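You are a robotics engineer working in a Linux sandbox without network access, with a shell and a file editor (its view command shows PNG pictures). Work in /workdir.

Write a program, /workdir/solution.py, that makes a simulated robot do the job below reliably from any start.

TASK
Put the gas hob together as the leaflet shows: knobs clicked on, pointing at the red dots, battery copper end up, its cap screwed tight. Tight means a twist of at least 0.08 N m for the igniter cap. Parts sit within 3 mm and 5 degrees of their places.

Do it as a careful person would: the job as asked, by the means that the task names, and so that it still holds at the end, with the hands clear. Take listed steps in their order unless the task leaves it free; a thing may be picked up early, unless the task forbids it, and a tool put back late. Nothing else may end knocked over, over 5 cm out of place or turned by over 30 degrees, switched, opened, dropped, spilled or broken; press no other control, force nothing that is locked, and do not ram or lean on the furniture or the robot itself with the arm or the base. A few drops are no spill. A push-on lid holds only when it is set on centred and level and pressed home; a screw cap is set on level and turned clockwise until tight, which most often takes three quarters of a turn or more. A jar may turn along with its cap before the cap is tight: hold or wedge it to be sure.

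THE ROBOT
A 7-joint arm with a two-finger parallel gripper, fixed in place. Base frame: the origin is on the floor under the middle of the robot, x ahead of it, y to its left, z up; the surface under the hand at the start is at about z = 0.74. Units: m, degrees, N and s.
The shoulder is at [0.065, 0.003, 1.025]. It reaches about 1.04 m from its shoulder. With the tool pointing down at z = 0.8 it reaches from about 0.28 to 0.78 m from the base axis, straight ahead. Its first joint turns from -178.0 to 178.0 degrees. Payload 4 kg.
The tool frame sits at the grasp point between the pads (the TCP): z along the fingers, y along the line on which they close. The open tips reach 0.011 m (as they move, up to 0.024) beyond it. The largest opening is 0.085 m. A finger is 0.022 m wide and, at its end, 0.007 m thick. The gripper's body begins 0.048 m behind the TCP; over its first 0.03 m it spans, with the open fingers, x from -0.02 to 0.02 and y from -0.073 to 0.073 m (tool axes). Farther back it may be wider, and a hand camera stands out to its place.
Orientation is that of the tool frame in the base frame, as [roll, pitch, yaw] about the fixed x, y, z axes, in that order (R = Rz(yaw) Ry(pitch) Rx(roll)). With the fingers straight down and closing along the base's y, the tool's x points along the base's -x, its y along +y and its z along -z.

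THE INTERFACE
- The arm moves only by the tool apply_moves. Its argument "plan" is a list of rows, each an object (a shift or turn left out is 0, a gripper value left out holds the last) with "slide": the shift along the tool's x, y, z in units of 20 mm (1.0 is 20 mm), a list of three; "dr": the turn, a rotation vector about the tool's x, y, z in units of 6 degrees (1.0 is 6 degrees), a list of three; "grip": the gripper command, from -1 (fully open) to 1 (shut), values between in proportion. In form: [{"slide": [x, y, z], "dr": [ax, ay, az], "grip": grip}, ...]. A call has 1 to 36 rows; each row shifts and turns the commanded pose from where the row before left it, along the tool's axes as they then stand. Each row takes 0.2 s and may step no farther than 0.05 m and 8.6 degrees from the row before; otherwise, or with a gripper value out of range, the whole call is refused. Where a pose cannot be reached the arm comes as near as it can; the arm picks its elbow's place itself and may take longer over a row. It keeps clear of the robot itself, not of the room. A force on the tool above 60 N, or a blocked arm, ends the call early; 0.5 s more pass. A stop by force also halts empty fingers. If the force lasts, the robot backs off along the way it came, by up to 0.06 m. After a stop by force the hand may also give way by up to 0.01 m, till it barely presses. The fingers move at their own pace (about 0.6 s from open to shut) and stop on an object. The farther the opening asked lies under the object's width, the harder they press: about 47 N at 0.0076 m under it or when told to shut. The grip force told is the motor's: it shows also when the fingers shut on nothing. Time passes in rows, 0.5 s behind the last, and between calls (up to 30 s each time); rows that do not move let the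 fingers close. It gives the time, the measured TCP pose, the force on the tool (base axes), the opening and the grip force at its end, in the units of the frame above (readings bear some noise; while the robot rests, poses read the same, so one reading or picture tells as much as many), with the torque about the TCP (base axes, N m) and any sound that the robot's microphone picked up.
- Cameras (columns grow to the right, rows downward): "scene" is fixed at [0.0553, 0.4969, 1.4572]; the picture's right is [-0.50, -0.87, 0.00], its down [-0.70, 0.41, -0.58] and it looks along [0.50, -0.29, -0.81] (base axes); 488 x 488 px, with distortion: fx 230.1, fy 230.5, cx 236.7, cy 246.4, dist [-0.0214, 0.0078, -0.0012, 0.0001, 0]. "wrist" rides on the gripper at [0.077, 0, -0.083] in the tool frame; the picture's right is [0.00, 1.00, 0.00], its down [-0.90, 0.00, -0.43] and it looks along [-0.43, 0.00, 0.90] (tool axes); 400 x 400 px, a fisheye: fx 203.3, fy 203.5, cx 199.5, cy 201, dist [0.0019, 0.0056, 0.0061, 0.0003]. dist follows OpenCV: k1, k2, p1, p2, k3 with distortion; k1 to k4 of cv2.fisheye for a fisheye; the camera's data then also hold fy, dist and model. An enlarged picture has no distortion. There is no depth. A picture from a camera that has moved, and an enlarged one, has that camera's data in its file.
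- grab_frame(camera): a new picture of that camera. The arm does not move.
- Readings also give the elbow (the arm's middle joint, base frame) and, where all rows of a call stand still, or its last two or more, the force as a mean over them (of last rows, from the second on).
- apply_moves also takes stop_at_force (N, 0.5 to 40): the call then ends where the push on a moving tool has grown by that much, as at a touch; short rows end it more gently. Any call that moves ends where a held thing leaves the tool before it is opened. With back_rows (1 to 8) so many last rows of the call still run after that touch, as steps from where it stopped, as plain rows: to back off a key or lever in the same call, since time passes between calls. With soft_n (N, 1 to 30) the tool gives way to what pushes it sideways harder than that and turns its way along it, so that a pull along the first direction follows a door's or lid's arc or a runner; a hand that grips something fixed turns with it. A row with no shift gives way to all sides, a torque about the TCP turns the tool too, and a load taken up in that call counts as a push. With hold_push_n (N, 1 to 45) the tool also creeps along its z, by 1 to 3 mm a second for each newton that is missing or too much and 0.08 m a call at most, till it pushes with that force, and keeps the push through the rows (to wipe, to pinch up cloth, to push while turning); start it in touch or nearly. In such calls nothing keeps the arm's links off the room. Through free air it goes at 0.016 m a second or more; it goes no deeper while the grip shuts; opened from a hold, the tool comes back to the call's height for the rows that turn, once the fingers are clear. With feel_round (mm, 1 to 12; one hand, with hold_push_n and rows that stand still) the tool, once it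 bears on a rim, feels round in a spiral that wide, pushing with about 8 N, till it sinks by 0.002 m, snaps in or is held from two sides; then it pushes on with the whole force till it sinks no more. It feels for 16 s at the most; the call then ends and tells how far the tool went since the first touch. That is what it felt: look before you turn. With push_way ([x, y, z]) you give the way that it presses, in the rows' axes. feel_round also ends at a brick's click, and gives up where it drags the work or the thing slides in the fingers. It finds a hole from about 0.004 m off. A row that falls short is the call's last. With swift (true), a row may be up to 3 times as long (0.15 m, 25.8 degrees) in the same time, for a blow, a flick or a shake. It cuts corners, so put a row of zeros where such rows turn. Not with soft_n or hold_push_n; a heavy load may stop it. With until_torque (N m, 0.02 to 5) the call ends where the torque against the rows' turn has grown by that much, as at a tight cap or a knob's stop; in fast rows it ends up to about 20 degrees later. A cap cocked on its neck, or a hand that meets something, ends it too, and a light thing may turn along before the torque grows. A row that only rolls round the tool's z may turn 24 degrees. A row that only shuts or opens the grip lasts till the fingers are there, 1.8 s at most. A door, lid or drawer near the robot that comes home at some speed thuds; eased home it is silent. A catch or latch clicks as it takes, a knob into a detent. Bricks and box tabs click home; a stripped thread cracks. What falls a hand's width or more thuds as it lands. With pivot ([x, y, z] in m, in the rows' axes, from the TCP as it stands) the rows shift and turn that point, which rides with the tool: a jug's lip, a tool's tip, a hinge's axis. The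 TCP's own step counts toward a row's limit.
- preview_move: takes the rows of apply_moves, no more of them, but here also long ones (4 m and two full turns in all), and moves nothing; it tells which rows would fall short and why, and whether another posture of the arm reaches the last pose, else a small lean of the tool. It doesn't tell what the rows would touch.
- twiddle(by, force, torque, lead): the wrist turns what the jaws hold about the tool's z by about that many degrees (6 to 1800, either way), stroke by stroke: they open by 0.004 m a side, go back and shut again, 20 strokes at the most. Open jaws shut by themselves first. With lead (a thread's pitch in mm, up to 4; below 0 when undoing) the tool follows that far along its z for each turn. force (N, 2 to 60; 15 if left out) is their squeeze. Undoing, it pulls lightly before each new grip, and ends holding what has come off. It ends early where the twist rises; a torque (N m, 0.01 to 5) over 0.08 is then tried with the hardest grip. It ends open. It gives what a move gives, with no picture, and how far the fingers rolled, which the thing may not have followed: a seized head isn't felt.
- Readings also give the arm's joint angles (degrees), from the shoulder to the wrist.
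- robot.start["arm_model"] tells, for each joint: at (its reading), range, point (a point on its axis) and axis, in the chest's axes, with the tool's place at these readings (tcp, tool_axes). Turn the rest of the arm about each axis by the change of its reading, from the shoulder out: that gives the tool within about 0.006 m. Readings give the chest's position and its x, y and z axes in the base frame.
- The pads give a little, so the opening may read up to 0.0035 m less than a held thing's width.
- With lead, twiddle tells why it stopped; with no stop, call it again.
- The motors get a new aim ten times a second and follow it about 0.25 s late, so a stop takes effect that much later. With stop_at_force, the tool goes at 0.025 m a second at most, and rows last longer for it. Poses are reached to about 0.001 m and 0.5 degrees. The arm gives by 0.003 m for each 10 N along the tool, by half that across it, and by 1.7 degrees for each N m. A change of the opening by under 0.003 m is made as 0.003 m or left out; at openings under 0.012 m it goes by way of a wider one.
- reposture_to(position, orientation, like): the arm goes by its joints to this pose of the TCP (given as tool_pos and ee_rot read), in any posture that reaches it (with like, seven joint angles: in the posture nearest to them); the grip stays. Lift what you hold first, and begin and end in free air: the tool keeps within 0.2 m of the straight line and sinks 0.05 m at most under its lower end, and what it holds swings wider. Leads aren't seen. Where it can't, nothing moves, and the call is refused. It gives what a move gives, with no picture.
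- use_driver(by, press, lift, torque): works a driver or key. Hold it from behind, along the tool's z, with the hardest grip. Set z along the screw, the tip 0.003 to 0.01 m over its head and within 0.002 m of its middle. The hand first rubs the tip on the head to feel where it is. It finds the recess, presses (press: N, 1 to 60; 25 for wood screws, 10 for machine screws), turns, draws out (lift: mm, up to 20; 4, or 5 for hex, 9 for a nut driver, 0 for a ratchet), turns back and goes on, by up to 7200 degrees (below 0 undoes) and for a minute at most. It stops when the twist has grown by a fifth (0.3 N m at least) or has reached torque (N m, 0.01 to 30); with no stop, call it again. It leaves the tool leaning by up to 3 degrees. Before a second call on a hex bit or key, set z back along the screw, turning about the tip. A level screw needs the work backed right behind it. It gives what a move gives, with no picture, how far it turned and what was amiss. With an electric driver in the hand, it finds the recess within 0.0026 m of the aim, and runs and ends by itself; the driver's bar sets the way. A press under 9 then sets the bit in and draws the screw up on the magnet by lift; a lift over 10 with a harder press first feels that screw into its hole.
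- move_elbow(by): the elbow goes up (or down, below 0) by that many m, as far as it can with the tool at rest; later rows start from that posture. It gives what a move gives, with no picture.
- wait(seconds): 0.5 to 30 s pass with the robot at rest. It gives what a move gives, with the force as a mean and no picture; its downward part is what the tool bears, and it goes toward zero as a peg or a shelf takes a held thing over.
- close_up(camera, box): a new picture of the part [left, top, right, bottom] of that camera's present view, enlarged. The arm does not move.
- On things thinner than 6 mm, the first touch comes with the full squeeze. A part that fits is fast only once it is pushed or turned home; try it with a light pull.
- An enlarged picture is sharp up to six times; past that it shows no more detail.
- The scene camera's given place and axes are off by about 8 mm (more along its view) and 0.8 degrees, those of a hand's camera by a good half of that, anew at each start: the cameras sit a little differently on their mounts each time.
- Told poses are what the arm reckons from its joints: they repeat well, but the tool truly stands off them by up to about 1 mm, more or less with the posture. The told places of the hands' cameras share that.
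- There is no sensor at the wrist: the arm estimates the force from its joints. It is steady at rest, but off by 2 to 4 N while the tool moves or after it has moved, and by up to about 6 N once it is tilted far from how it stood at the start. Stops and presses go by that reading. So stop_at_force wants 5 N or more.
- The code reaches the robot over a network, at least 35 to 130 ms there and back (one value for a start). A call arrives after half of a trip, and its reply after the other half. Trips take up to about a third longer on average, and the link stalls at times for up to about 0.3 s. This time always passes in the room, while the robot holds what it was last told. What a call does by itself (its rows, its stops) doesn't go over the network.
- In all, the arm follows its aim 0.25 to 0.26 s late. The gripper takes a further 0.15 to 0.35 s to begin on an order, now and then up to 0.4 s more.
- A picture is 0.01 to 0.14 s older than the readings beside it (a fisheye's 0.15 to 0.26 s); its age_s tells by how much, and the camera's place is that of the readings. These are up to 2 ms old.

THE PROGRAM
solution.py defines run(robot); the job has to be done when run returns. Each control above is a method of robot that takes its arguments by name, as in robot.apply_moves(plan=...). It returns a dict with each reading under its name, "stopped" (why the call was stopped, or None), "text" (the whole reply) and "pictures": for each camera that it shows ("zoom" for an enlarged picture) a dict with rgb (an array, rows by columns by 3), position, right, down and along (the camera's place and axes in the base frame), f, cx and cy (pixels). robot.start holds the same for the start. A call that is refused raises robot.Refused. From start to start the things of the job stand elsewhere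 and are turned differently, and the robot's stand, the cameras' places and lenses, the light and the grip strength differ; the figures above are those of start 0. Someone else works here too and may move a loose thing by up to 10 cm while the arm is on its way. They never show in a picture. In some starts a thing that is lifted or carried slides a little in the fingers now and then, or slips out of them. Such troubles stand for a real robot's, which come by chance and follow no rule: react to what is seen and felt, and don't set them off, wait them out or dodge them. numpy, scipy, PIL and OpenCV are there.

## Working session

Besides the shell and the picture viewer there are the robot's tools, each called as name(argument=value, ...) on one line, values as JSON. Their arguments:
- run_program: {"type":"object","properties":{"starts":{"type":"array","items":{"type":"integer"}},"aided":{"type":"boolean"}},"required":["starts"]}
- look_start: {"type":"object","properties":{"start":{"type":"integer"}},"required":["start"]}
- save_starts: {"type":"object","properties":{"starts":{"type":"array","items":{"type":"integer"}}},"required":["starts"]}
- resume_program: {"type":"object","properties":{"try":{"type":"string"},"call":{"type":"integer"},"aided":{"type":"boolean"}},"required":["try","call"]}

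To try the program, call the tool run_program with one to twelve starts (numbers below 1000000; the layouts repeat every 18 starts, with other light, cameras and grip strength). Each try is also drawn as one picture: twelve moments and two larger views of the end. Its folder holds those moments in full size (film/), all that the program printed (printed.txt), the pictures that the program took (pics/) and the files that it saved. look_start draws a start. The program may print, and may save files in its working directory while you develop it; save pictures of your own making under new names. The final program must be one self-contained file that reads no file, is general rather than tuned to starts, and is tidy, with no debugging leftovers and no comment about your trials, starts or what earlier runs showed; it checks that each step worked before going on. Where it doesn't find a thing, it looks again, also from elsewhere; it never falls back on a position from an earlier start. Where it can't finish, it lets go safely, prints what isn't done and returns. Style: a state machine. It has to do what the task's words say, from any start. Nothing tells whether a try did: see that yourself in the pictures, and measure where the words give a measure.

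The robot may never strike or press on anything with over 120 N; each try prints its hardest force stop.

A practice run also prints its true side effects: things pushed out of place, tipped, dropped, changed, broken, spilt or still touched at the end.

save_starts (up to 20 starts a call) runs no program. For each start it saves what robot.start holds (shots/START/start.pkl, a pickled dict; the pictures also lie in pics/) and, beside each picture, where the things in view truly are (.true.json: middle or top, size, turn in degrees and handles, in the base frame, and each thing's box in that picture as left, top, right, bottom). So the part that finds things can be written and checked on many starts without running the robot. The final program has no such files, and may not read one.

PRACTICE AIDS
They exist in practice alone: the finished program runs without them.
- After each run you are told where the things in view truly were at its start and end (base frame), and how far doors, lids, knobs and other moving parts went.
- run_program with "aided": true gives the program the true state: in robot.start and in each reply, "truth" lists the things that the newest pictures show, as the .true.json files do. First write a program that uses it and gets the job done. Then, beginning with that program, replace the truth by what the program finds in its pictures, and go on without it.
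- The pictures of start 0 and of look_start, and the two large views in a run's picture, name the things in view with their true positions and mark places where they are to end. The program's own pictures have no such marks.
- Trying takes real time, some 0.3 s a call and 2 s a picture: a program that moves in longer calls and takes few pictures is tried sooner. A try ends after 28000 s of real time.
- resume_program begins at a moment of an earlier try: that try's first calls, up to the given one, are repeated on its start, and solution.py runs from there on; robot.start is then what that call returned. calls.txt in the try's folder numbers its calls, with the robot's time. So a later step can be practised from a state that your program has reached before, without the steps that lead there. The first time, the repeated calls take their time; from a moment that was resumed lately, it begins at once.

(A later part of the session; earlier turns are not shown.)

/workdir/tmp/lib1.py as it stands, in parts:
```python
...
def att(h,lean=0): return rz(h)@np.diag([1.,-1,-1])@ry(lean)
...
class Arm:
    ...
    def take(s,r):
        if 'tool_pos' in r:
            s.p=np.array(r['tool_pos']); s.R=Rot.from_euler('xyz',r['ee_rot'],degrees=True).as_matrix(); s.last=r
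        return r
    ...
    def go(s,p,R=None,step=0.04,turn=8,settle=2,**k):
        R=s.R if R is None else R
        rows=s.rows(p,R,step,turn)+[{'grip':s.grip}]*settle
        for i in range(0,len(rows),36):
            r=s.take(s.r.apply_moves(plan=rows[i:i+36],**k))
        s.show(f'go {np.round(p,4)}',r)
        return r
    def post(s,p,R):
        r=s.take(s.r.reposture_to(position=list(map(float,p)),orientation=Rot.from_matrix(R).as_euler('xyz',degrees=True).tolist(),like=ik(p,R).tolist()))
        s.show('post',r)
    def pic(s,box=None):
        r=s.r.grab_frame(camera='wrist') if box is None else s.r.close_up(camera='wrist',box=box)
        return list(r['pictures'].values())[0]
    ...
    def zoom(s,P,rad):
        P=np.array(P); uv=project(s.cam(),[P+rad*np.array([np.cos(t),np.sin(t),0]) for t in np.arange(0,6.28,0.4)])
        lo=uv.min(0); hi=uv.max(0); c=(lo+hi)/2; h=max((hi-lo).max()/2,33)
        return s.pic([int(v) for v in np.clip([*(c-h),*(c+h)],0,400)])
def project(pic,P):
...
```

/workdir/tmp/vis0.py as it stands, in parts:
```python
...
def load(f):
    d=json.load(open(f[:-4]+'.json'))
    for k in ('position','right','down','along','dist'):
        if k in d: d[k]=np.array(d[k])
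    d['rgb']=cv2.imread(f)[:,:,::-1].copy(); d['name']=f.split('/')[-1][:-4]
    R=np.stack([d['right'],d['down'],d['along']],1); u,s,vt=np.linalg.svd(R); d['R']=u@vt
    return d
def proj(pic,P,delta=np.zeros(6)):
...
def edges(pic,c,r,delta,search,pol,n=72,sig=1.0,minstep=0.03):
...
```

View /workdir/tmp/m.png

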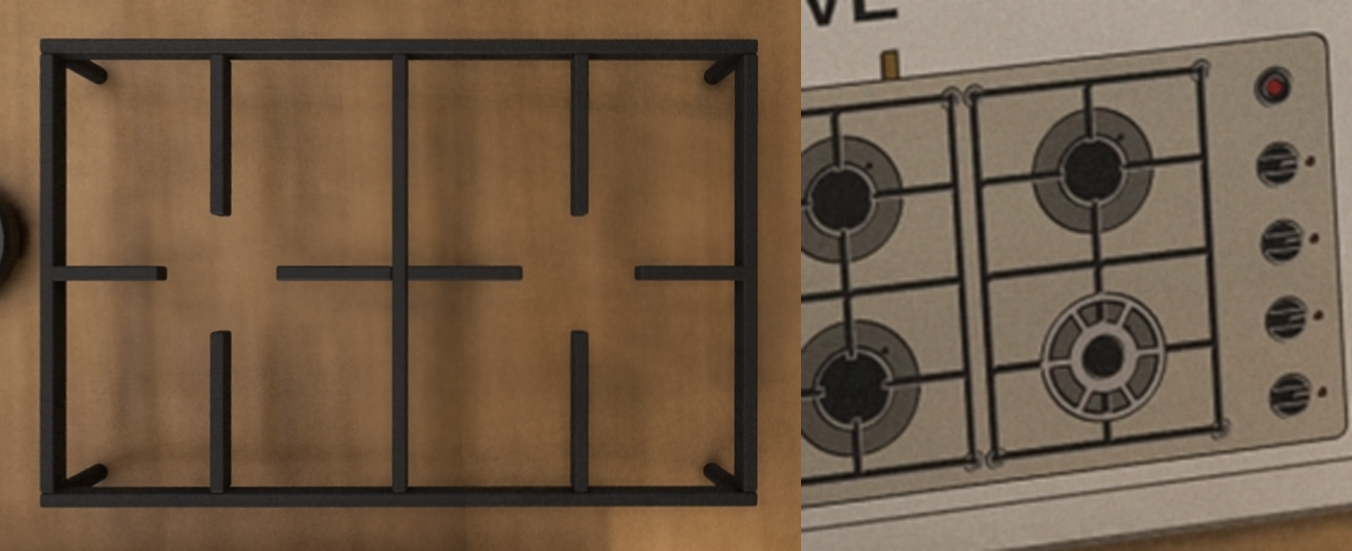

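```bash
cd /workdir
mkdir -p src; cat > src/a_head.py <<'E'
"""Puts the gas hob together in the leaflet's order: crowns, caps, battery, igniter cap, knobs,
grates, trivet.

Every thing is modelled as a few prisms. The one model serves to find the thing in a picture, to
measure it on the table, in the fingers and in its place, and to keep the hand clear of it.
Lengths are in metres (the shapes in millimetres), angles in degrees, poses are 4 x 4 matrices.
"""
from collections import namedtuple
from dataclasses import dataclass, field
from functools import lru_cache
from itertools import product

import cv2
import numpy as np
from scipy import ndimage
from scipy.optimize import least_squares
from scipy.spatial.transform import Rotation

MM = 0.001
TABLE_Z = 0.740
PLATE_Z = 0.810


# ---------------------------------------------------------------- poses

def about(axis, degrees):
    """The rotation matrix for a turn about "x", "y" or "z"."""
    c, s = np.cos(np.radians(degrees)), np.sin(np.radians(degrees))
    return np.array({"x": [[1, 0, 0], [0, c, -s], [0, s, c]],
                     "y": [[c, 0, s], [0, 1, 0], [-s, 0, c]],
                     "z": [[c, -s, 0], [s, c, 0], [0, 0, 1]]}[axis])


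def pose(position=(0, 0, 0), rotation=np.eye(3)):
    matrix = np.eye(4)
    matrix[:3, :3], matrix[:3, 3] = rotation, position
    return matrix


def upright(x, y, z, yaw=0.0):
    return pose((x, y, z), about("z", yaw))


def inverse(frame):
    return pose(-frame[:3, 3] @ frame[:3, :3], frame[:3, :3].T)


def transform(frame, points):
    return np.asarray(points) @ frame[:3, :3].T + frame[:3, 3]


def nudged(frame, change):
    """The pose shifted by change[:3] and turned by the vector change[3:] (radians), base axes."""
    turn = Rotation.from_rotvec(change[3:]).as_matrix()
    return pose(frame[:3, 3] + change[:3], turn @ frame[:3, :3])


def raised(frame, height):
    return pose((0, 0, height)) @ frame


def at_height(frame, z):
    return raised(frame, z - frame[2, 3])


def yaw_of(frame):
    return np.degrees(np.arctan2(frame[1, 0], frame[0, 0]))


def tilt_of(frame):
    return np.degrees(np.arccos(np.clip(frame[2, 2], -1, 1)))


def wrap(degrees, period=360):
    return (degrees + period / 2) % period - period / 2


def apart(a, b):
    """The level distance between two poses."""
    return np.linalg.norm(a[:2, 3] - b[:2, 3])


def turn_between(a, b):
    """The rotation vector (degrees, in a's axes) that turns pose a into pose b."""
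    return Rotation.from_matrix(a[:3, :3].T @ b[:3, :3]).as_rotvec(degrees=True)


def between(a, b, share):
    turn = Rotation.from_rotvec(turn_between(a, b) * share, degrees=True).as_matrix()
    return pose(a[:3, 3] + (b[:3, 3] - a[:3, 3]) * share, a[:3, :3] @ turn)


E
cat > src/b_shapes.py <<'E'
# ---------------------------------------------------------------- shapes

def disc(radius, z0, z1, x=0, y=0, bore=None):
    """An upright cylinder, or a ring if it has a bore (millimetres)."""
    return (x, y, (z0 + z1) / 2, 0, 0, (z1 - z0) / 2, radius, radius - bore if bore else 1e6, 0)


def block(x0, x1, y0, y1, z0, z1, yaw=0):
    """A box (millimetres), turned by yaw about the body's z."""
    x, y, _ = about("z", yaw) @ [(x0 + x1) / 2, (y0 + y1) / 2, 0]
    return (x, y, (z0 + z1) / 2, abs(x1 - x0) / 2, abs(y1 - y0) / 2, (z1 - z0) / 2, 0, 1e6, yaw)


class Body:
    """A rigid shape made of discs and blocks, with points along its level edges."""

    def __init__(self, prisms, spacing=2.0, hidden=()):
        """The hidden prisms take up room, but their edges aren't looked for in pictures."""
        table = np.array([*prisms, *hidden], float)
        self.middle, self.half = table[:, 0:3] * MM, table[:, 3:6] * MM
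        self.radius, self.wall = table[:, 6] * MM, table[:, 7] * MM
        self.cos, self.sin = np.cos(np.radians(table[:, 8])), np.sin(np.radians(table[:, 8]))
        outlines = [self._outline(prism, spacing) for prism in prisms]
        self.edges, self.tangents = (np.concatenate(part) for part in zip(*outlines))
        self.height = (self.middle[:, 2] + self.half[:, 2]).max()
        self.span = (np.hypot(*self.middle[:, :2].T) + np.hypot(*self.half[:, :2].T)
                     + self.radius).max()

    @staticmethod
    def _outline(prism, spacing):
        x, y, z, half_x, half_y, half_z, radius, wall, yaw = prism
        points, tangents = [], []
        for r in [r for r in (radius, radius - wall) if r > 0]:
            count = max(16, int(2 * np.pi * r / spacing))
            for angle in np.arange(count) * 2 * np.pi / count:
                points.append((r * np.cos(angle), r * np.sin(angle), 0))
                tangents.append((-np.sin(angle), np.cos(angle), 0))
        if not radius:
            corners = np.array([(1, 1, 0), (-1, 1, 0), (-1, -1, 0), (1, -1, 0)]) * (half_x, half_y, 0)
            for a, b in zip(corners, np.roll(corners, 1, axis=0)):
                length = np.linalg.norm(b - a)
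                count = max(2, int(length / spacing))
                points += [a + (b - a) * (i + 0.5) / count for i in range(count)]
                tangents += [(b - a) / length] * count
        levels = sorted({z - half_z, z + half_z})
        points = [transform(upright(x, y, level, yaw), points) for level in levels]
        tangents = np.array(tangents) @ about("z", yaw).T
        return np.concatenate(points) * MM, np.tile(tangents, (len(levels), 1))

    def distance(self, points):
        """How far the points (in the body's frame) lie outside of it; below zero inside."""
        offset = points[..., None, :] - self.middle
        dx = np.abs(offset[..., 0] * self.cos + offset[..., 1] * self.sin) - self.half[:, 0]
        dy = np.abs(offset[..., 1] * self.cos - offset[..., 0] * self.sin) - self.half[:, 1]
        side = (np.hypot(np.maximum(dx, 0), np.maximum(dy, 0))
                + np.minimum(np.maximum(dx, dy), 0) - self.radius)
        side = np.maximum(side, -side - self.wall)
        up = np.abs(offset[..., 2]) - self.half[:, 2]
        return (np.hypot(np.maximum(side, 0), np.maximum(up, 0))
                + np.minimum(np.maximum(side, up), 0)).min(axis=-1)


Placed = namedtuple("Placed", "body pose")


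def distance_to(things, points):
    """The distance of each point (base frame) to the nearest of the things."""
    nearest = np.full(points.shape[:-1], 1.0)
    for thing in things:
        local = transform(inverse(thing.pose), points)
        near = np.linalg.norm(local, axis=-1) < thing.body.span + thing.body.height + 0.04
        nearest[near] = np.minimum(nearest[near], thing.body.distance(local[near]))
    return nearest


# The hob's frame: the middle of its top plate, x to the back, y away from the knobs.
BURNERS = (("large", 73 * -1, 145), ("medium", 73, 145), ("medium", 73, -55), ("small", -73, -55))
CROWN_RADIUS = {"large": 30, "medium": 26, "small": 21}
SPINDLES = tuple((x, -205) for x in (61, 0, -61, -122))
TUBE = (122, -205)
GRATE_MIDDLES = ((0, 145), (0, -55))
FEET = tuple(product((-141, 141), (-91, 91)))


def hob_body():
    marks, hidden = [], [block(-160, 160, -250, 250, -70, 0), disc(10.4, 0, 12, *TUBE)]
    for size, x, y in BURNERS:
        r = CROWN_RADIUS[size]
        pin = (r + 7) / np.sqrt(2)
        marks += [disc(r + 22, 0.3, 0.3, x, y), disc(r + 2, 10, 10, x, y)]
        hidden += [disc(r + 2, 0, 10, x, y), disc(2.5, 0, 19, x + pin, y - pin)]
    for x, y in SPINDLES:
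        marks += [disc(12.1, 1, 1, x, y), disc(2.85, 0.2, 0.2, x, y - 26.1)]
        hidden.append(disc(3, 0, 13, x, y))
    for (middle_x, middle_y), (x, y) in product(GRATE_MIDDLES, FEET):
        marks.append(disc(7.5, 0, 5, middle_x + x, middle_y + y, bore=4.7))
    marks.append(disc(10.4, 0, 12, *TUBE))
    return Body(marks, 2.5, hidden)


def grate_body():
    bars = [block(-144, 144, y - 3, y + 3, 32, 42) for y in (-91, 91)]
    bars += [block(x - 3, x + 3, -88, 88, 32, 42) for x in (-141, 0, 141)]
    for side in (-1, 1):
        bars += [block(x - 3, x + 3, side * 23, side * 88, 32, 42) for x in (-73, 73)]
        bars += [block(side * a, side * b, -3, 3, 32, 42) for a, b in ((3, 50), (96, 138))]
    return Body(bars + [disc(3.5, 0, 32, x, y) for x, y in FEET], 5.0)


def trivet_body():
    spokes = [block(28, 43, -2.5, 2.5, 7, 12, yaw) for yaw in range(0, 360, 60)]
    return Body([disc(50, 7, 12, bore=43), disc(28, 7, 12, bore=16.7), *spokes], 2.5,
                hidden=[disc(22, 0, 7, bore=16.7)])


def crown_body(r):
    return Body([disc(r, 8, 19, bore=r - 6.5), disc(r - 8, 0, 8, bore=r - 12.5)])


def cap_body(r):
    return Body([disc(r, 5, 13)], hidden=[disc(r - 1, 5, 14), disc(r - 9, 0, 5)])


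HOB = hob_body()
GRATE = grate_body()
TRIVET = trivet_body()
BATTERY = Body([disc(7, 0, 36), disc(7, 36, 48.3), disc(2.75, 50, 50)], 1.0)
IGNITER_CAP = Body([disc(15, 0, 29.3), disc(8, 30, 33.3)], 1.5)
KNOB = Body([disc(17, 0, 6.3), block(-16, 16, -6, 6, 7, 22.7), block(4, 15, -1.3, 1.3, 23, 23)], 1.0)


def tip_reach(opening):
    """How far the fingertips reach beyond the TCP: they swing on 57 mm links."""
    return np.sqrt(0.05715 ** 2 - (opening / 2 - 0.0064) ** 2) - 0.0333


@lru_cache(maxsize=None)
def hand_body(opening_mm):
    """The gripper with its cameras and the wrist, in the tool frame."""
    gap, tip = opening_mm / 2, tip_reach(opening_mm * MM) / MM
    prisms = [block(-20, 20, -gap - 31, gap + 31, -78, -48), block(-38, 38, -62, 62, -140, -78),
              block(55, 102, -20, 20, -120, -84), block(-72, -38, -20, 20, -135, -75),
              block(30, 90, -47, 47, -195, -140), disc(46, -350, -140)]
    for side in (-1, 1):
        for half_x, thick, back, front in ((11, 7, 12, 0), (11, 11, 24, 12), (11, 16, 38, 24),
                                           (19, 29, tip + 48, 38)):
            prisms.append(block(-half_x, half_x, side * gap, side * (gap + thick),
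                                tip - back, tip - front))
    return Body(prisms, 6.0)


E
cat tmp/lib1.py > solution.py; cat >> solution.py <<'E'
def run(robot):
    a=Arm(robot); out=open('log.txt','w')
    def show(tag,r): print(tag,r['time_s'],r['tool_pos'],r['ee_rot'],r['ft_force'],r['gripper_width'],r['stopped'],file=out)
    a.show=show
    a.post([0.45,0,1.08],att(0))
    S=robot.start['pictures']['scene']; import json
    P=np.array([0.36,0.36,1.13]); rec=[]
    uv=project(dict(S,model=None),P+[0,0,0.07])[0]
    for hd,lean,g in ((66,0,-1),(66,0,0.6),(-24,35,-1),(-24,35,0.6)):
        a.grip=g
        R=att(hd,0)
        v=S['position']-P; v/=np.linalg.norm(v)
        ax=np.cross(v,[0,0,1]); ax/=np.linalg.norm(ax)
        R=Rot.from_rotvec(ax*np.radians(30)).as_matrix()@R
        r=a.go(P,R)
        uv=project(dict(S,model=None),P-R[:,2]*0.08)[0]
        robot.close_up(camera='scene',box=[int(uv[0]-85),int(uv[1]-85),int(uv[0]+85),int(uv[1]+85)])
        a.pic([60,120,340,400])
        rec.append((r['tool_pos'],r['ee_rot'],r['gripper_width']))
    json.dump(rec,open('rec.json','w'))
    a.go([0.5,0.09,0.95],att(0))
    for g in (1,0.7,0.3,0,-0.4,-0.75):
        a.grip=g
        a.go([0.5,0.09,0.845],att(0)); a.go([0.5,0.09,0.81],att(0),step=0.002,stop_at_force=6,settle=0)
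        show('wait',a.take(robot.wait(seconds=0.5))); a.go([0.5,0.09,0.85],att(0))
    out.close()
E
```

```text
(no output)
```

run_program(starts=[0])

```text
start 0: the program ran to its end; ended at 57 s after 38 calls; force stops 0; side effects: none; picture: runs/011_start0/film.png
truly, at the start (base frame, m): large burner crown middle [0.282, 0.378, 0.749], turned 8.0 degrees; large burner cap middle [0.407, -0.358, 0.747], turned -2.0 degrees; medium burner crown middle [0.375, 0.481, 0.749], turned 31.0 degrees; medium burner cap middle [0.371, -0.261, 0.747], turned 2.0 degrees; small burner crown middle [0.281, 0.263, 0.749], turned -128.0 degrees; small burner cap middle [0.287, -0.296, 0.747], turned -7.0 degrees; medium burner crown middle [0.388, 0.379, 0.749], turned -96.0 degrees; medium burner cap middle [0.327, -0.368, 0.747], turned -99.0 degrees; pan grate middle [0.611, 0.427, 0.761], turned -92.0 degrees; pan grate middle [0.611, -0.332, 0.761], turned -87.0 degrees; coffee pot trivet middle [0.484, -0.545, 0.746], turned -70.0 degrees; igniter battery middle [0.39, -0.442, 0.765], turned 93.0 degrees; hob knob middle [0.275, 0.599, 0.751], turned -63.0 degrees; hob knob middle [0.354, 0.626, 0.751], turned -180.0 degrees; hob knob middle [0.537, 0.69, 0.751], turned -9.0 degrees; hob knob middle [0.599, 0.582, 0.751], turned 147.0 degrees
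truly, at the end (base frame, m): large burner crown middle [0.282, 0.378, 0.749], turned 8.0 degrees; large burner cap middle [0.407, -0.358, 0.747], turned -2.0 degrees; medium burner crown middle [0.375, 0.481, 0.749], turned 31.0 degrees; medium burner cap middle [0.371, -0.261, 0.747], turned 2.0 degrees; small burner crown middle [0.281, 0.263, 0.749], turned -128.0 degrees; small burner cap middle [0.287, -0.296, 0.747], turned -7.0 degrees; medium burner crown middle [0.388, 0.379, 0.749], turned -96.0 degrees; medium burner cap middle [0.327, -0.368, 0.747], turned -99.0 degrees; pan grate middle [0.611, 0.427, 0.761], turned -92.0 degrees; pan grate middle [0.611, -0.332, 0.761], turned -87.0 degrees; coffee pot trivet middle [0.484, -0.545, 0.746], turned -70.0 degrees; igniter battery middle [0.39, -0.442, 0.765], turned 93.0 degrees; hob knob middle [0.275, 0.599, 0.751], turned -63.0 degrees; hob knob middle [0.354, 0.626, 0.751], turned -180.0 degrees; hob knob middle [0.537, 0.69, 0.751], turned -9.0 degrees; hob knob middle [0.599, 0.582, 0.751], turned 147.0 degrees
```

```bash
cd /workdir; grep wait runs/011_start0/log.txt; cat src/a_head.py src/b_shapes.py > tmp/core.py; python3 - <<'E'
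import sys; sys.path.insert(0,'tmp')
from vis0 import *
import core as c
print([(w,round(c.tip_reach(w/1000)*1000,1)) for w in (0,12.7,30,42,60,74,85)])
rec=json.load(open('runs/011_start0/rec.json')); fs=sorted(glob.glob('runs/011_start0/pics/*zoom.png'))
ims=[];im2=[]
for i,(p,e,w) in enumerate(rec):
  for k in (0,1):
    pic=load(fs[2*i+k]); T=c.pose(p,Rot.from_euler('xyz',e,degrees=True).as_matrix())
    n=pic['rgb'].shape[0]; im=(255*(cv2.resize(pic['rgb'],(450,450),interpolation=cv2.INTER_CUBIC)[:,:,::-1]/255.)**0.6).astype(np.uint8).copy()
    E=c.hand_body(round(w*1000)).edges
    if k: E=E[(E[:,2]>-0.08)]
    for q in proj(pic,c.transform(T,E),np.load('tmp/d0.npy')*k):
        if abs(q).max()<2000: cv2.circle(im,tuple(np.round(q*450/n).astype(int)),1,(0,255,0),-1)
    (im2 if k else ims).append(im)
cv2.imwrite('tmp/m.png',np.vstack([np.hstack(ims),np.hstack(im2)]))
E
```

```text
wait 25.3 [0.5002, 0.0903, 0.8335] [-180.0, 0.1, -0.1] [1.2, 0.3, -1.1] 0.0 None
wait 31.0 [0.4998, 0.09, 0.8339] [180.0, -0.1, 0.4] [2.8, -0.2, -0.4] 0.0129 None
wait 36.8 [0.5002, 0.0902, 0.8331] [180.0, -0.1, -0.1] [2.4, 1.1, 0.1] 0.03 None
wait 42.6 [0.5007, 0.09, 0.8318] [180.0, -0.1, 0.3] [1.1, 0.6, 0.1] 0.0428 None
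wait 48.8 [0.5, 0.09, 0.8286] [180.0, 0.2, 0.1] [2.0, -1.9, -2.9] 0.0599 None
wait 55.4 [0.5006, 0.09, 0.8244] [179.8, -0.3, -0.4] [3.5, 0.2, -0.5] 0.0748 None
[(0, np.float64(23.5)), (12.7, np.float64(23.8)), (30, np.float64(23.2)), (42, np.float64(22.0)), (60, np.float64(18.7)), (74, np.float64(15.0)), (85, np.float64(11.0))]
```

View /workdir/tmp/m.png

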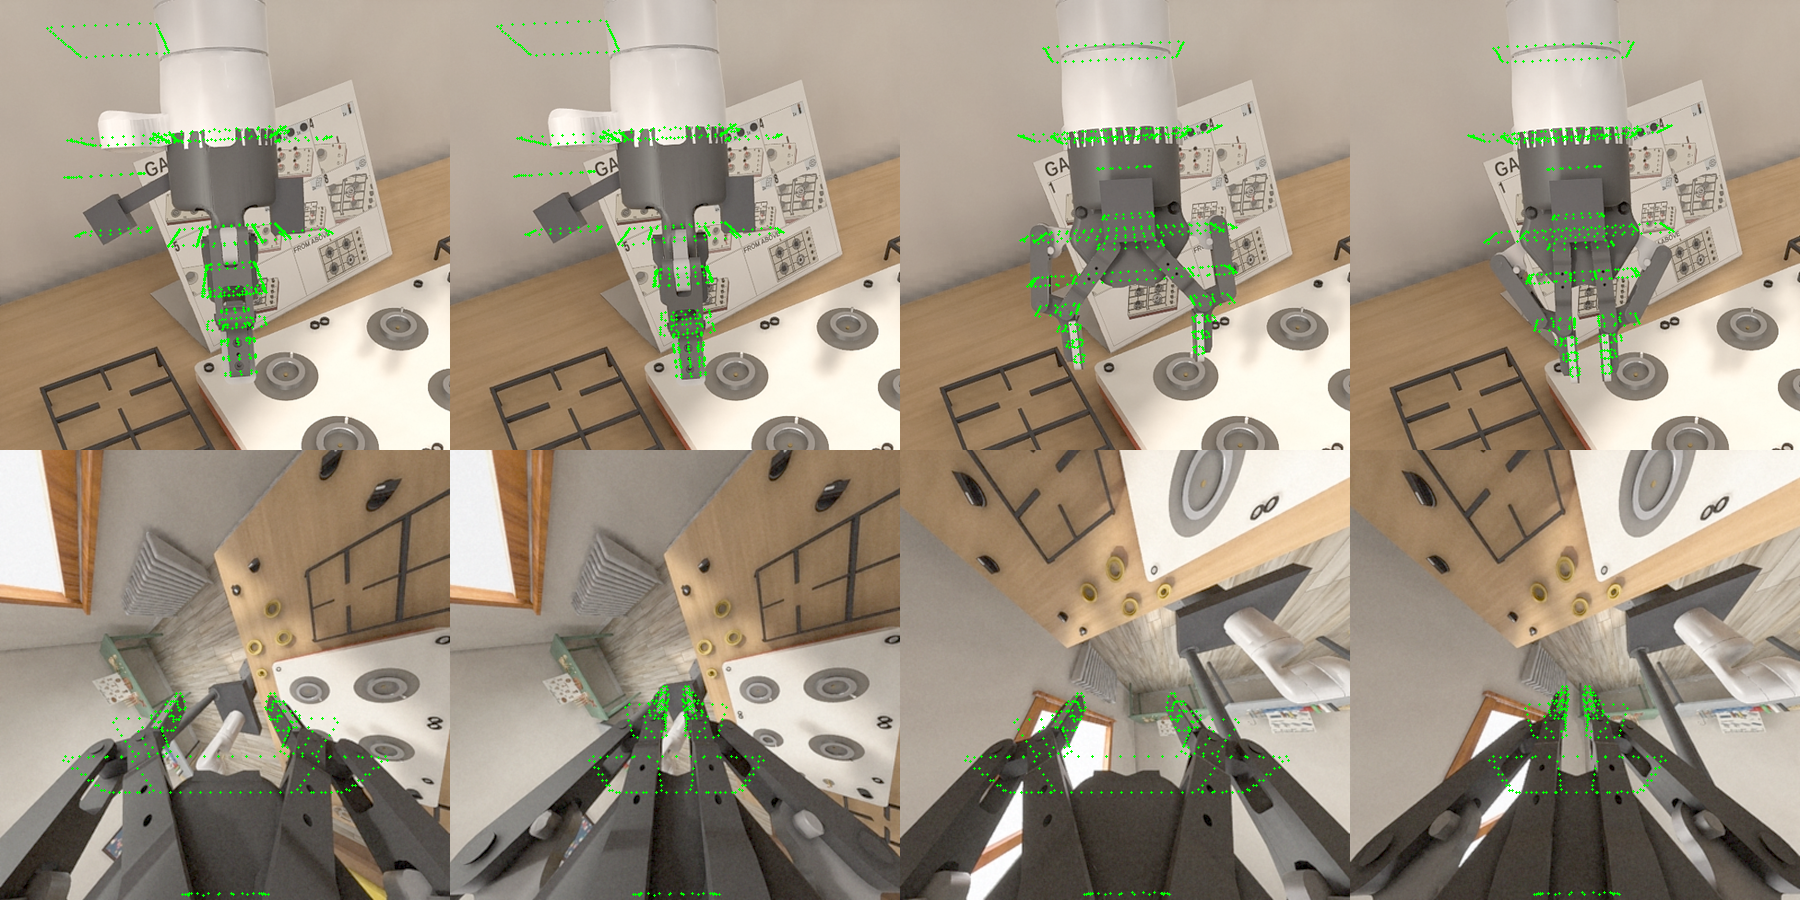

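```bash
cd /workdir && ls && cat src/a_head.py && cat src/b_shapes.py
```

```text
pics
runs
shots
solution.py
src
start0
tmp
"""Puts the gas hob together in the leaflet's order: crowns, caps, battery, igniter cap, knobs,
grates, trivet.

Every thing is modelled as a few prisms. The one model serves to find the thing in a picture, to
measure it on the table, in the fingers and in its place, and to keep the hand clear of it.
Lengths are in metres (the shapes in millimetres), angles in degrees, poses are 4 x 4 matrices.
"""
from collections import namedtuple
from dataclasses import dataclass, field
from functools import lru_cache
from itertools import product

import cv2
import numpy as np
from scipy import ndimage
from scipy.optimize import least_squares
from scipy.spatial.transform import Rotation

MM = 0.001
TABLE_Z = 0.740
PLATE_Z = 0.810


# ---------------------------------------------------------------- poses

def about(axis, degrees):
    """The rotation matrix for a turn about "x", "y" or "z"."""
    c, s = np.cos(np.radians(degrees)), np.sin(np.radians(degrees))
    return np.array({"x": [[1, 0, 0], [0, c, -s], [0, s, c]],
                     "y": [[c, 0, s], [0, 1, 0], [-s, 0, c]],
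                     "z": [[c, -s, 0], [s, c, 0], [0, 0, 1]]}[axis])


def pose(position=(0, 0, 0), rotation=np.eye(3)):
    matrix = np.eye(4)
    matrix[:3, :3], matrix[:3, 3] = rotation, position
    return matrix


def upright(x, y, z, yaw=0.0):
    return pose((x, y, z), about("z", yaw))


def inverse(frame):
    return pose(-frame[:3, 3] @ frame[:3, :3], frame[:3, :3].T)


def transform(frame, points):
    return np.asarray(points) @ frame[:3, :3].T + frame[:3, 3]


def nudged(frame, change):
    """The pose shifted by change[:3] and turned by the vector change[3:] (radians), base axes."""
    turn = Rotation.from_rotvec(change[3:]).as_matrix()
    return pose(frame[:3, 3] + change[:3], turn @ frame[:3, :3])


def raised(frame, height):
    return pose((0, 0, height)) @ frame


def at_height(frame, z):
    return raised(frame, z - frame[2, 3])


def yaw_of(frame):
    return np.degrees(np.arctan2(frame[1, 0], frame[0, 0]))


def tilt_of(frame):
    return np.degrees(np.arccos(np.clip(frame[2, 2], -1, 1)))


def wrap(degrees, period=360):
    return (degrees + period / 2) % period - period / 2


def apart(a, b):
    """The level distance between two poses."""
    return np.linalg.norm(a[:2, 3] - b[:2, 3])


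def turn_between(a, b):
    """The rotation vector (degrees, in a's axes) that turns pose a into pose b."""
    return Rotation.from_matrix(a[:3, :3].T @ b[:3, :3]).as_rotvec(degrees=True)


def between(a, b, share):
    turn = Rotation.from_rotvec(turn_between(a, b) * share, degrees=True).as_matrix()
    return pose(a[:3, 3] + (b[:3, 3] - a[:3, 3]) * share, a[:3, :3] @ turn)


# ---------------------------------------------------------------- shapes

def disc(radius, z0, z1, x=0, y=0, bore=None):
    """An upright cylinder, or a ring if it has a bore (millimetres)."""
    return (x, y, (z0 + z1) / 2, 0, 0, (z1 - z0) / 2, radius, radius - bore if bore else 1e6, 0)


def block(x0, x1, y0, y1, z0, z1, yaw=0):
    """A box (millimetres), turned by yaw about the body's z."""
    x, y, _ = about("z", yaw) @ [(x0 + x1) / 2, (y0 + y1) / 2, 0]
    return (x, y, (z0 + z1) / 2, abs(x1 - x0) / 2, abs(y1 - y0) / 2, (z1 - z0) / 2, 0, 1e6, yaw)


class Body:
    """A rigid shape made of discs and blocks, with points along its level edges."""

    def __init__(self, prisms, spacing=2.0, hidden=()):
        """The hidden prisms take up room, but their edges aren't looked for in pictures."""
        table = np.array([*prisms, *hidden], float)
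        self.middle, self.half = table[:, 0:3] * MM, table[:, 3:6] * MM
        self.radius, self.wall = table[:, 6] * MM, table[:, 7] * MM
        self.cos, self.sin = np.cos(np.radians(table[:, 8])), np.sin(np.radians(table[:, 8]))
        outlines = [self._outline(prism, spacing) for prism in prisms]
        self.edges, self.tangents = (np.concatenate(part) for part in zip(*outlines))
        self.height = (self.middle[:, 2] + self.half[:, 2]).max()
        self.span = (np.hypot(*self.middle[:, :2].T) + np.hypot(*self.half[:, :2].T)
                     + self.radius).max()

    @staticmethod
    def _outline(prism, spacing):
        x, y, z, half_x, half_y, half_z, radius, wall, yaw = prism
        points, tangents = [], []
        for r in [r for r in (radius, radius - wall) if r > 0]:
            count = max(16, int(2 * np.pi * r / spacing))
            for angle in np.arange(count) * 2 * np.pi / count:
                points.append((r * np.cos(angle), r * np.sin(angle), 0))
                tangents.append((-np.sin(angle), np.cos(angle), 0))
        if not radius:
            corners = np.array([(1, 1, 0), (-1, 1, 0), (-1, -1, 0), (1, -1, 0)]) * (half_x, half_y, 0)
            for a, b in zip(corners, np.roll(corners, 1, axis=0)):
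                length = np.linalg.norm(b - a)
                count = max(2, int(length / spacing))
                points += [a + (b - a) * (i + 0.5) / count for i in range(count)]
                tangents += [(b - a) / length] * count
        levels = sorted({z - half_z, z + half_z})
        points = [transform(upright(x, y, level, yaw), points) for level in levels]
        tangents = np.array(tangents) @ about("z", yaw).T
        return np.concatenate(points) * MM, np.tile(tangents, (len(levels), 1))

    def distance(self, points):
        """How far the points (in the body's frame) lie outside of it; below zero inside."""
        offset = points[..., None, :] - self.middle
        dx = np.abs(offset[..., 0] * self.cos + offset[..., 1] * self.sin) - self.half[:, 0]
        dy = np.abs(offset[..., 1] * self.cos - offset[..., 0] * self.sin) - self.half[:, 1]
        side = (np.hypot(np.maximum(dx, 0), np.maximum(dy, 0))
                + np.minimum(np.maximum(dx, dy), 0) - self.radius)
        side = np.maximum(side, -side - self.wall)
        up = np.abs(offset[..., 2]) - self.half[:, 2]
        return (np.hypot(np.maximum(side, 0), np.maximum(up, 0))
                + np.minimum(np.maximum(side, up), 0)).min(axis=-1)


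Placed = namedtuple("Placed", "body pose")


def distance_to(things, points):
    """The distance of each point (base frame) to the nearest of the things."""
    nearest = np.full(points.shape[:-1], 1.0)
    for thing in things:
        local = transform(inverse(thing.pose), points)
        near = np.linalg.norm(local, axis=-1) < thing.body.span + thing.body.height + 0.04
        nearest[near] = np.minimum(nearest[near], thing.body.distance(local[near]))
    return nearest


# The hob's frame: the middle of its top plate, x to the back, y away from the knobs.
BURNERS = (("large", 73 * -1, 145), ("medium", 73, 145), ("medium", 73, -55), ("small", -73, -55))
CROWN_RADIUS = {"large": 30, "medium": 26, "small": 21}
SPINDLES = tuple((x, -205) for x in (61, 0, -61, -122))
TUBE = (122, -205)
GRATE_MIDDLES = ((0, 145), (0, -55))
FEET = tuple(product((-141, 141), (-91, 91)))


def hob_body():
    marks, hidden = [], [block(-160, 160, -250, 250, -70, 0), disc(10.4, 0, 12, *TUBE)]
    for size, x, y in BURNERS:
        r = CROWN_RADIUS[size]
        pin = (r + 7) / np.sqrt(2)
        marks += [disc(r + 22, 0.3, 0.3, x, y), disc(r + 2, 10, 10, x, y)]
        hidden += [disc(r + 2, 0, 10, x, y), disc(2.5, 0, 19, x + pin, y - pin)]
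    for x, y in SPINDLES:
        marks += [disc(12.1, 1, 1, x, y), disc(2.85, 0.2, 0.2, x, y - 26.1)]
        hidden.append(disc(3, 0, 13, x, y))
    for (middle_x, middle_y), (x, y) in product(GRATE_MIDDLES, FEET):
        marks.append(disc(7.5, 0, 5, middle_x + x, middle_y + y, bore=4.7))
    marks.append(disc(10.4, 0, 12, *TUBE))
    return Body(marks, 2.5, hidden)


def grate_body():
    bars = [block(-144, 144, y - 3, y + 3, 32, 42) for y in (-91, 91)]
    bars += [block(x - 3, x + 3, -88, 88, 32, 42) for x in (-141, 0, 141)]
    for side in (-1, 1):
        bars += [block(x - 3, x + 3, side * 23, side * 88, 32, 42) for x in (-73, 73)]
        bars += [block(side * a, side * b, -3, 3, 32, 42) for a, b in ((3, 50), (96, 138))]
    return Body(bars + [disc(3.5, 0, 32, x, y) for x, y in FEET], 5.0)


def trivet_body():
    spokes = [block(28, 43, -2.5, 2.5, 7, 12, yaw) for yaw in range(0, 360, 60)]
    return Body([disc(50, 7, 12, bore=43), disc(28, 7, 12, bore=16.7), *spokes], 2.5,
                hidden=[disc(22, 0, 7, bore=16.7)])


def crown_body(r):
    return Body([disc(r, 8, 19, bore=r - 6.5), disc(r - 8, 0, 8, bore=r - 12.5)])


def cap_body(r):
    return Body([disc(r, 5, 13)], hidden=[disc(r - 1, 5, 14), disc(r - 9, 0, 5)])


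HOB = hob_body()
GRATE = grate_body()
TRIVET = trivet_body()
BATTERY = Body([disc(7, 0, 36), disc(7, 36, 48.3), disc(2.75, 50, 50)], 1.0)
IGNITER_CAP = Body([disc(15, 0, 29.3), disc(8, 30, 33.3)], 1.5)
KNOB = Body([disc(17, 0, 6.3), block(-16, 16, -6, 6, 7, 22.7), block(4, 15, -1.3, 1.3, 23, 23)], 1.0)


def tip_reach(opening):
    """How far the fingertips reach beyond the TCP: they swing on 57 mm links."""
    return np.sqrt(0.05715 ** 2 - (opening / 2 - 0.0064) ** 2) - 0.0333


@lru_cache(maxsize=None)
def hand_body(opening_mm):
    """The gripper with its cameras and the wrist, in the tool frame."""
    gap, tip = opening_mm / 2, tip_reach(opening_mm * MM) / MM
    prisms = [block(-20, 20, -gap - 31, gap + 31, -78, -48), block(-38, 38, -62, 62, -140, -78),
              block(55, 102, -20, 20, -120, -84), block(-72, -38, -20, 20, -135, -75),
              block(30, 90, -47, 47, -195, -140), disc(46, -350, -140)]
    for side in (-1, 1):
        for half_x, thick, back, front in ((11, 7, 12, 0), (11, 11, 24, 12), (11, 16, 38, 24),
                                           (19, 29, tip + 48, 38)):
            prisms.append(block(-half_x, half_x, side * gap, side * (gap + thick),
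                                tip - back, tip - front))
    return Body(prisms, 6.0)
```

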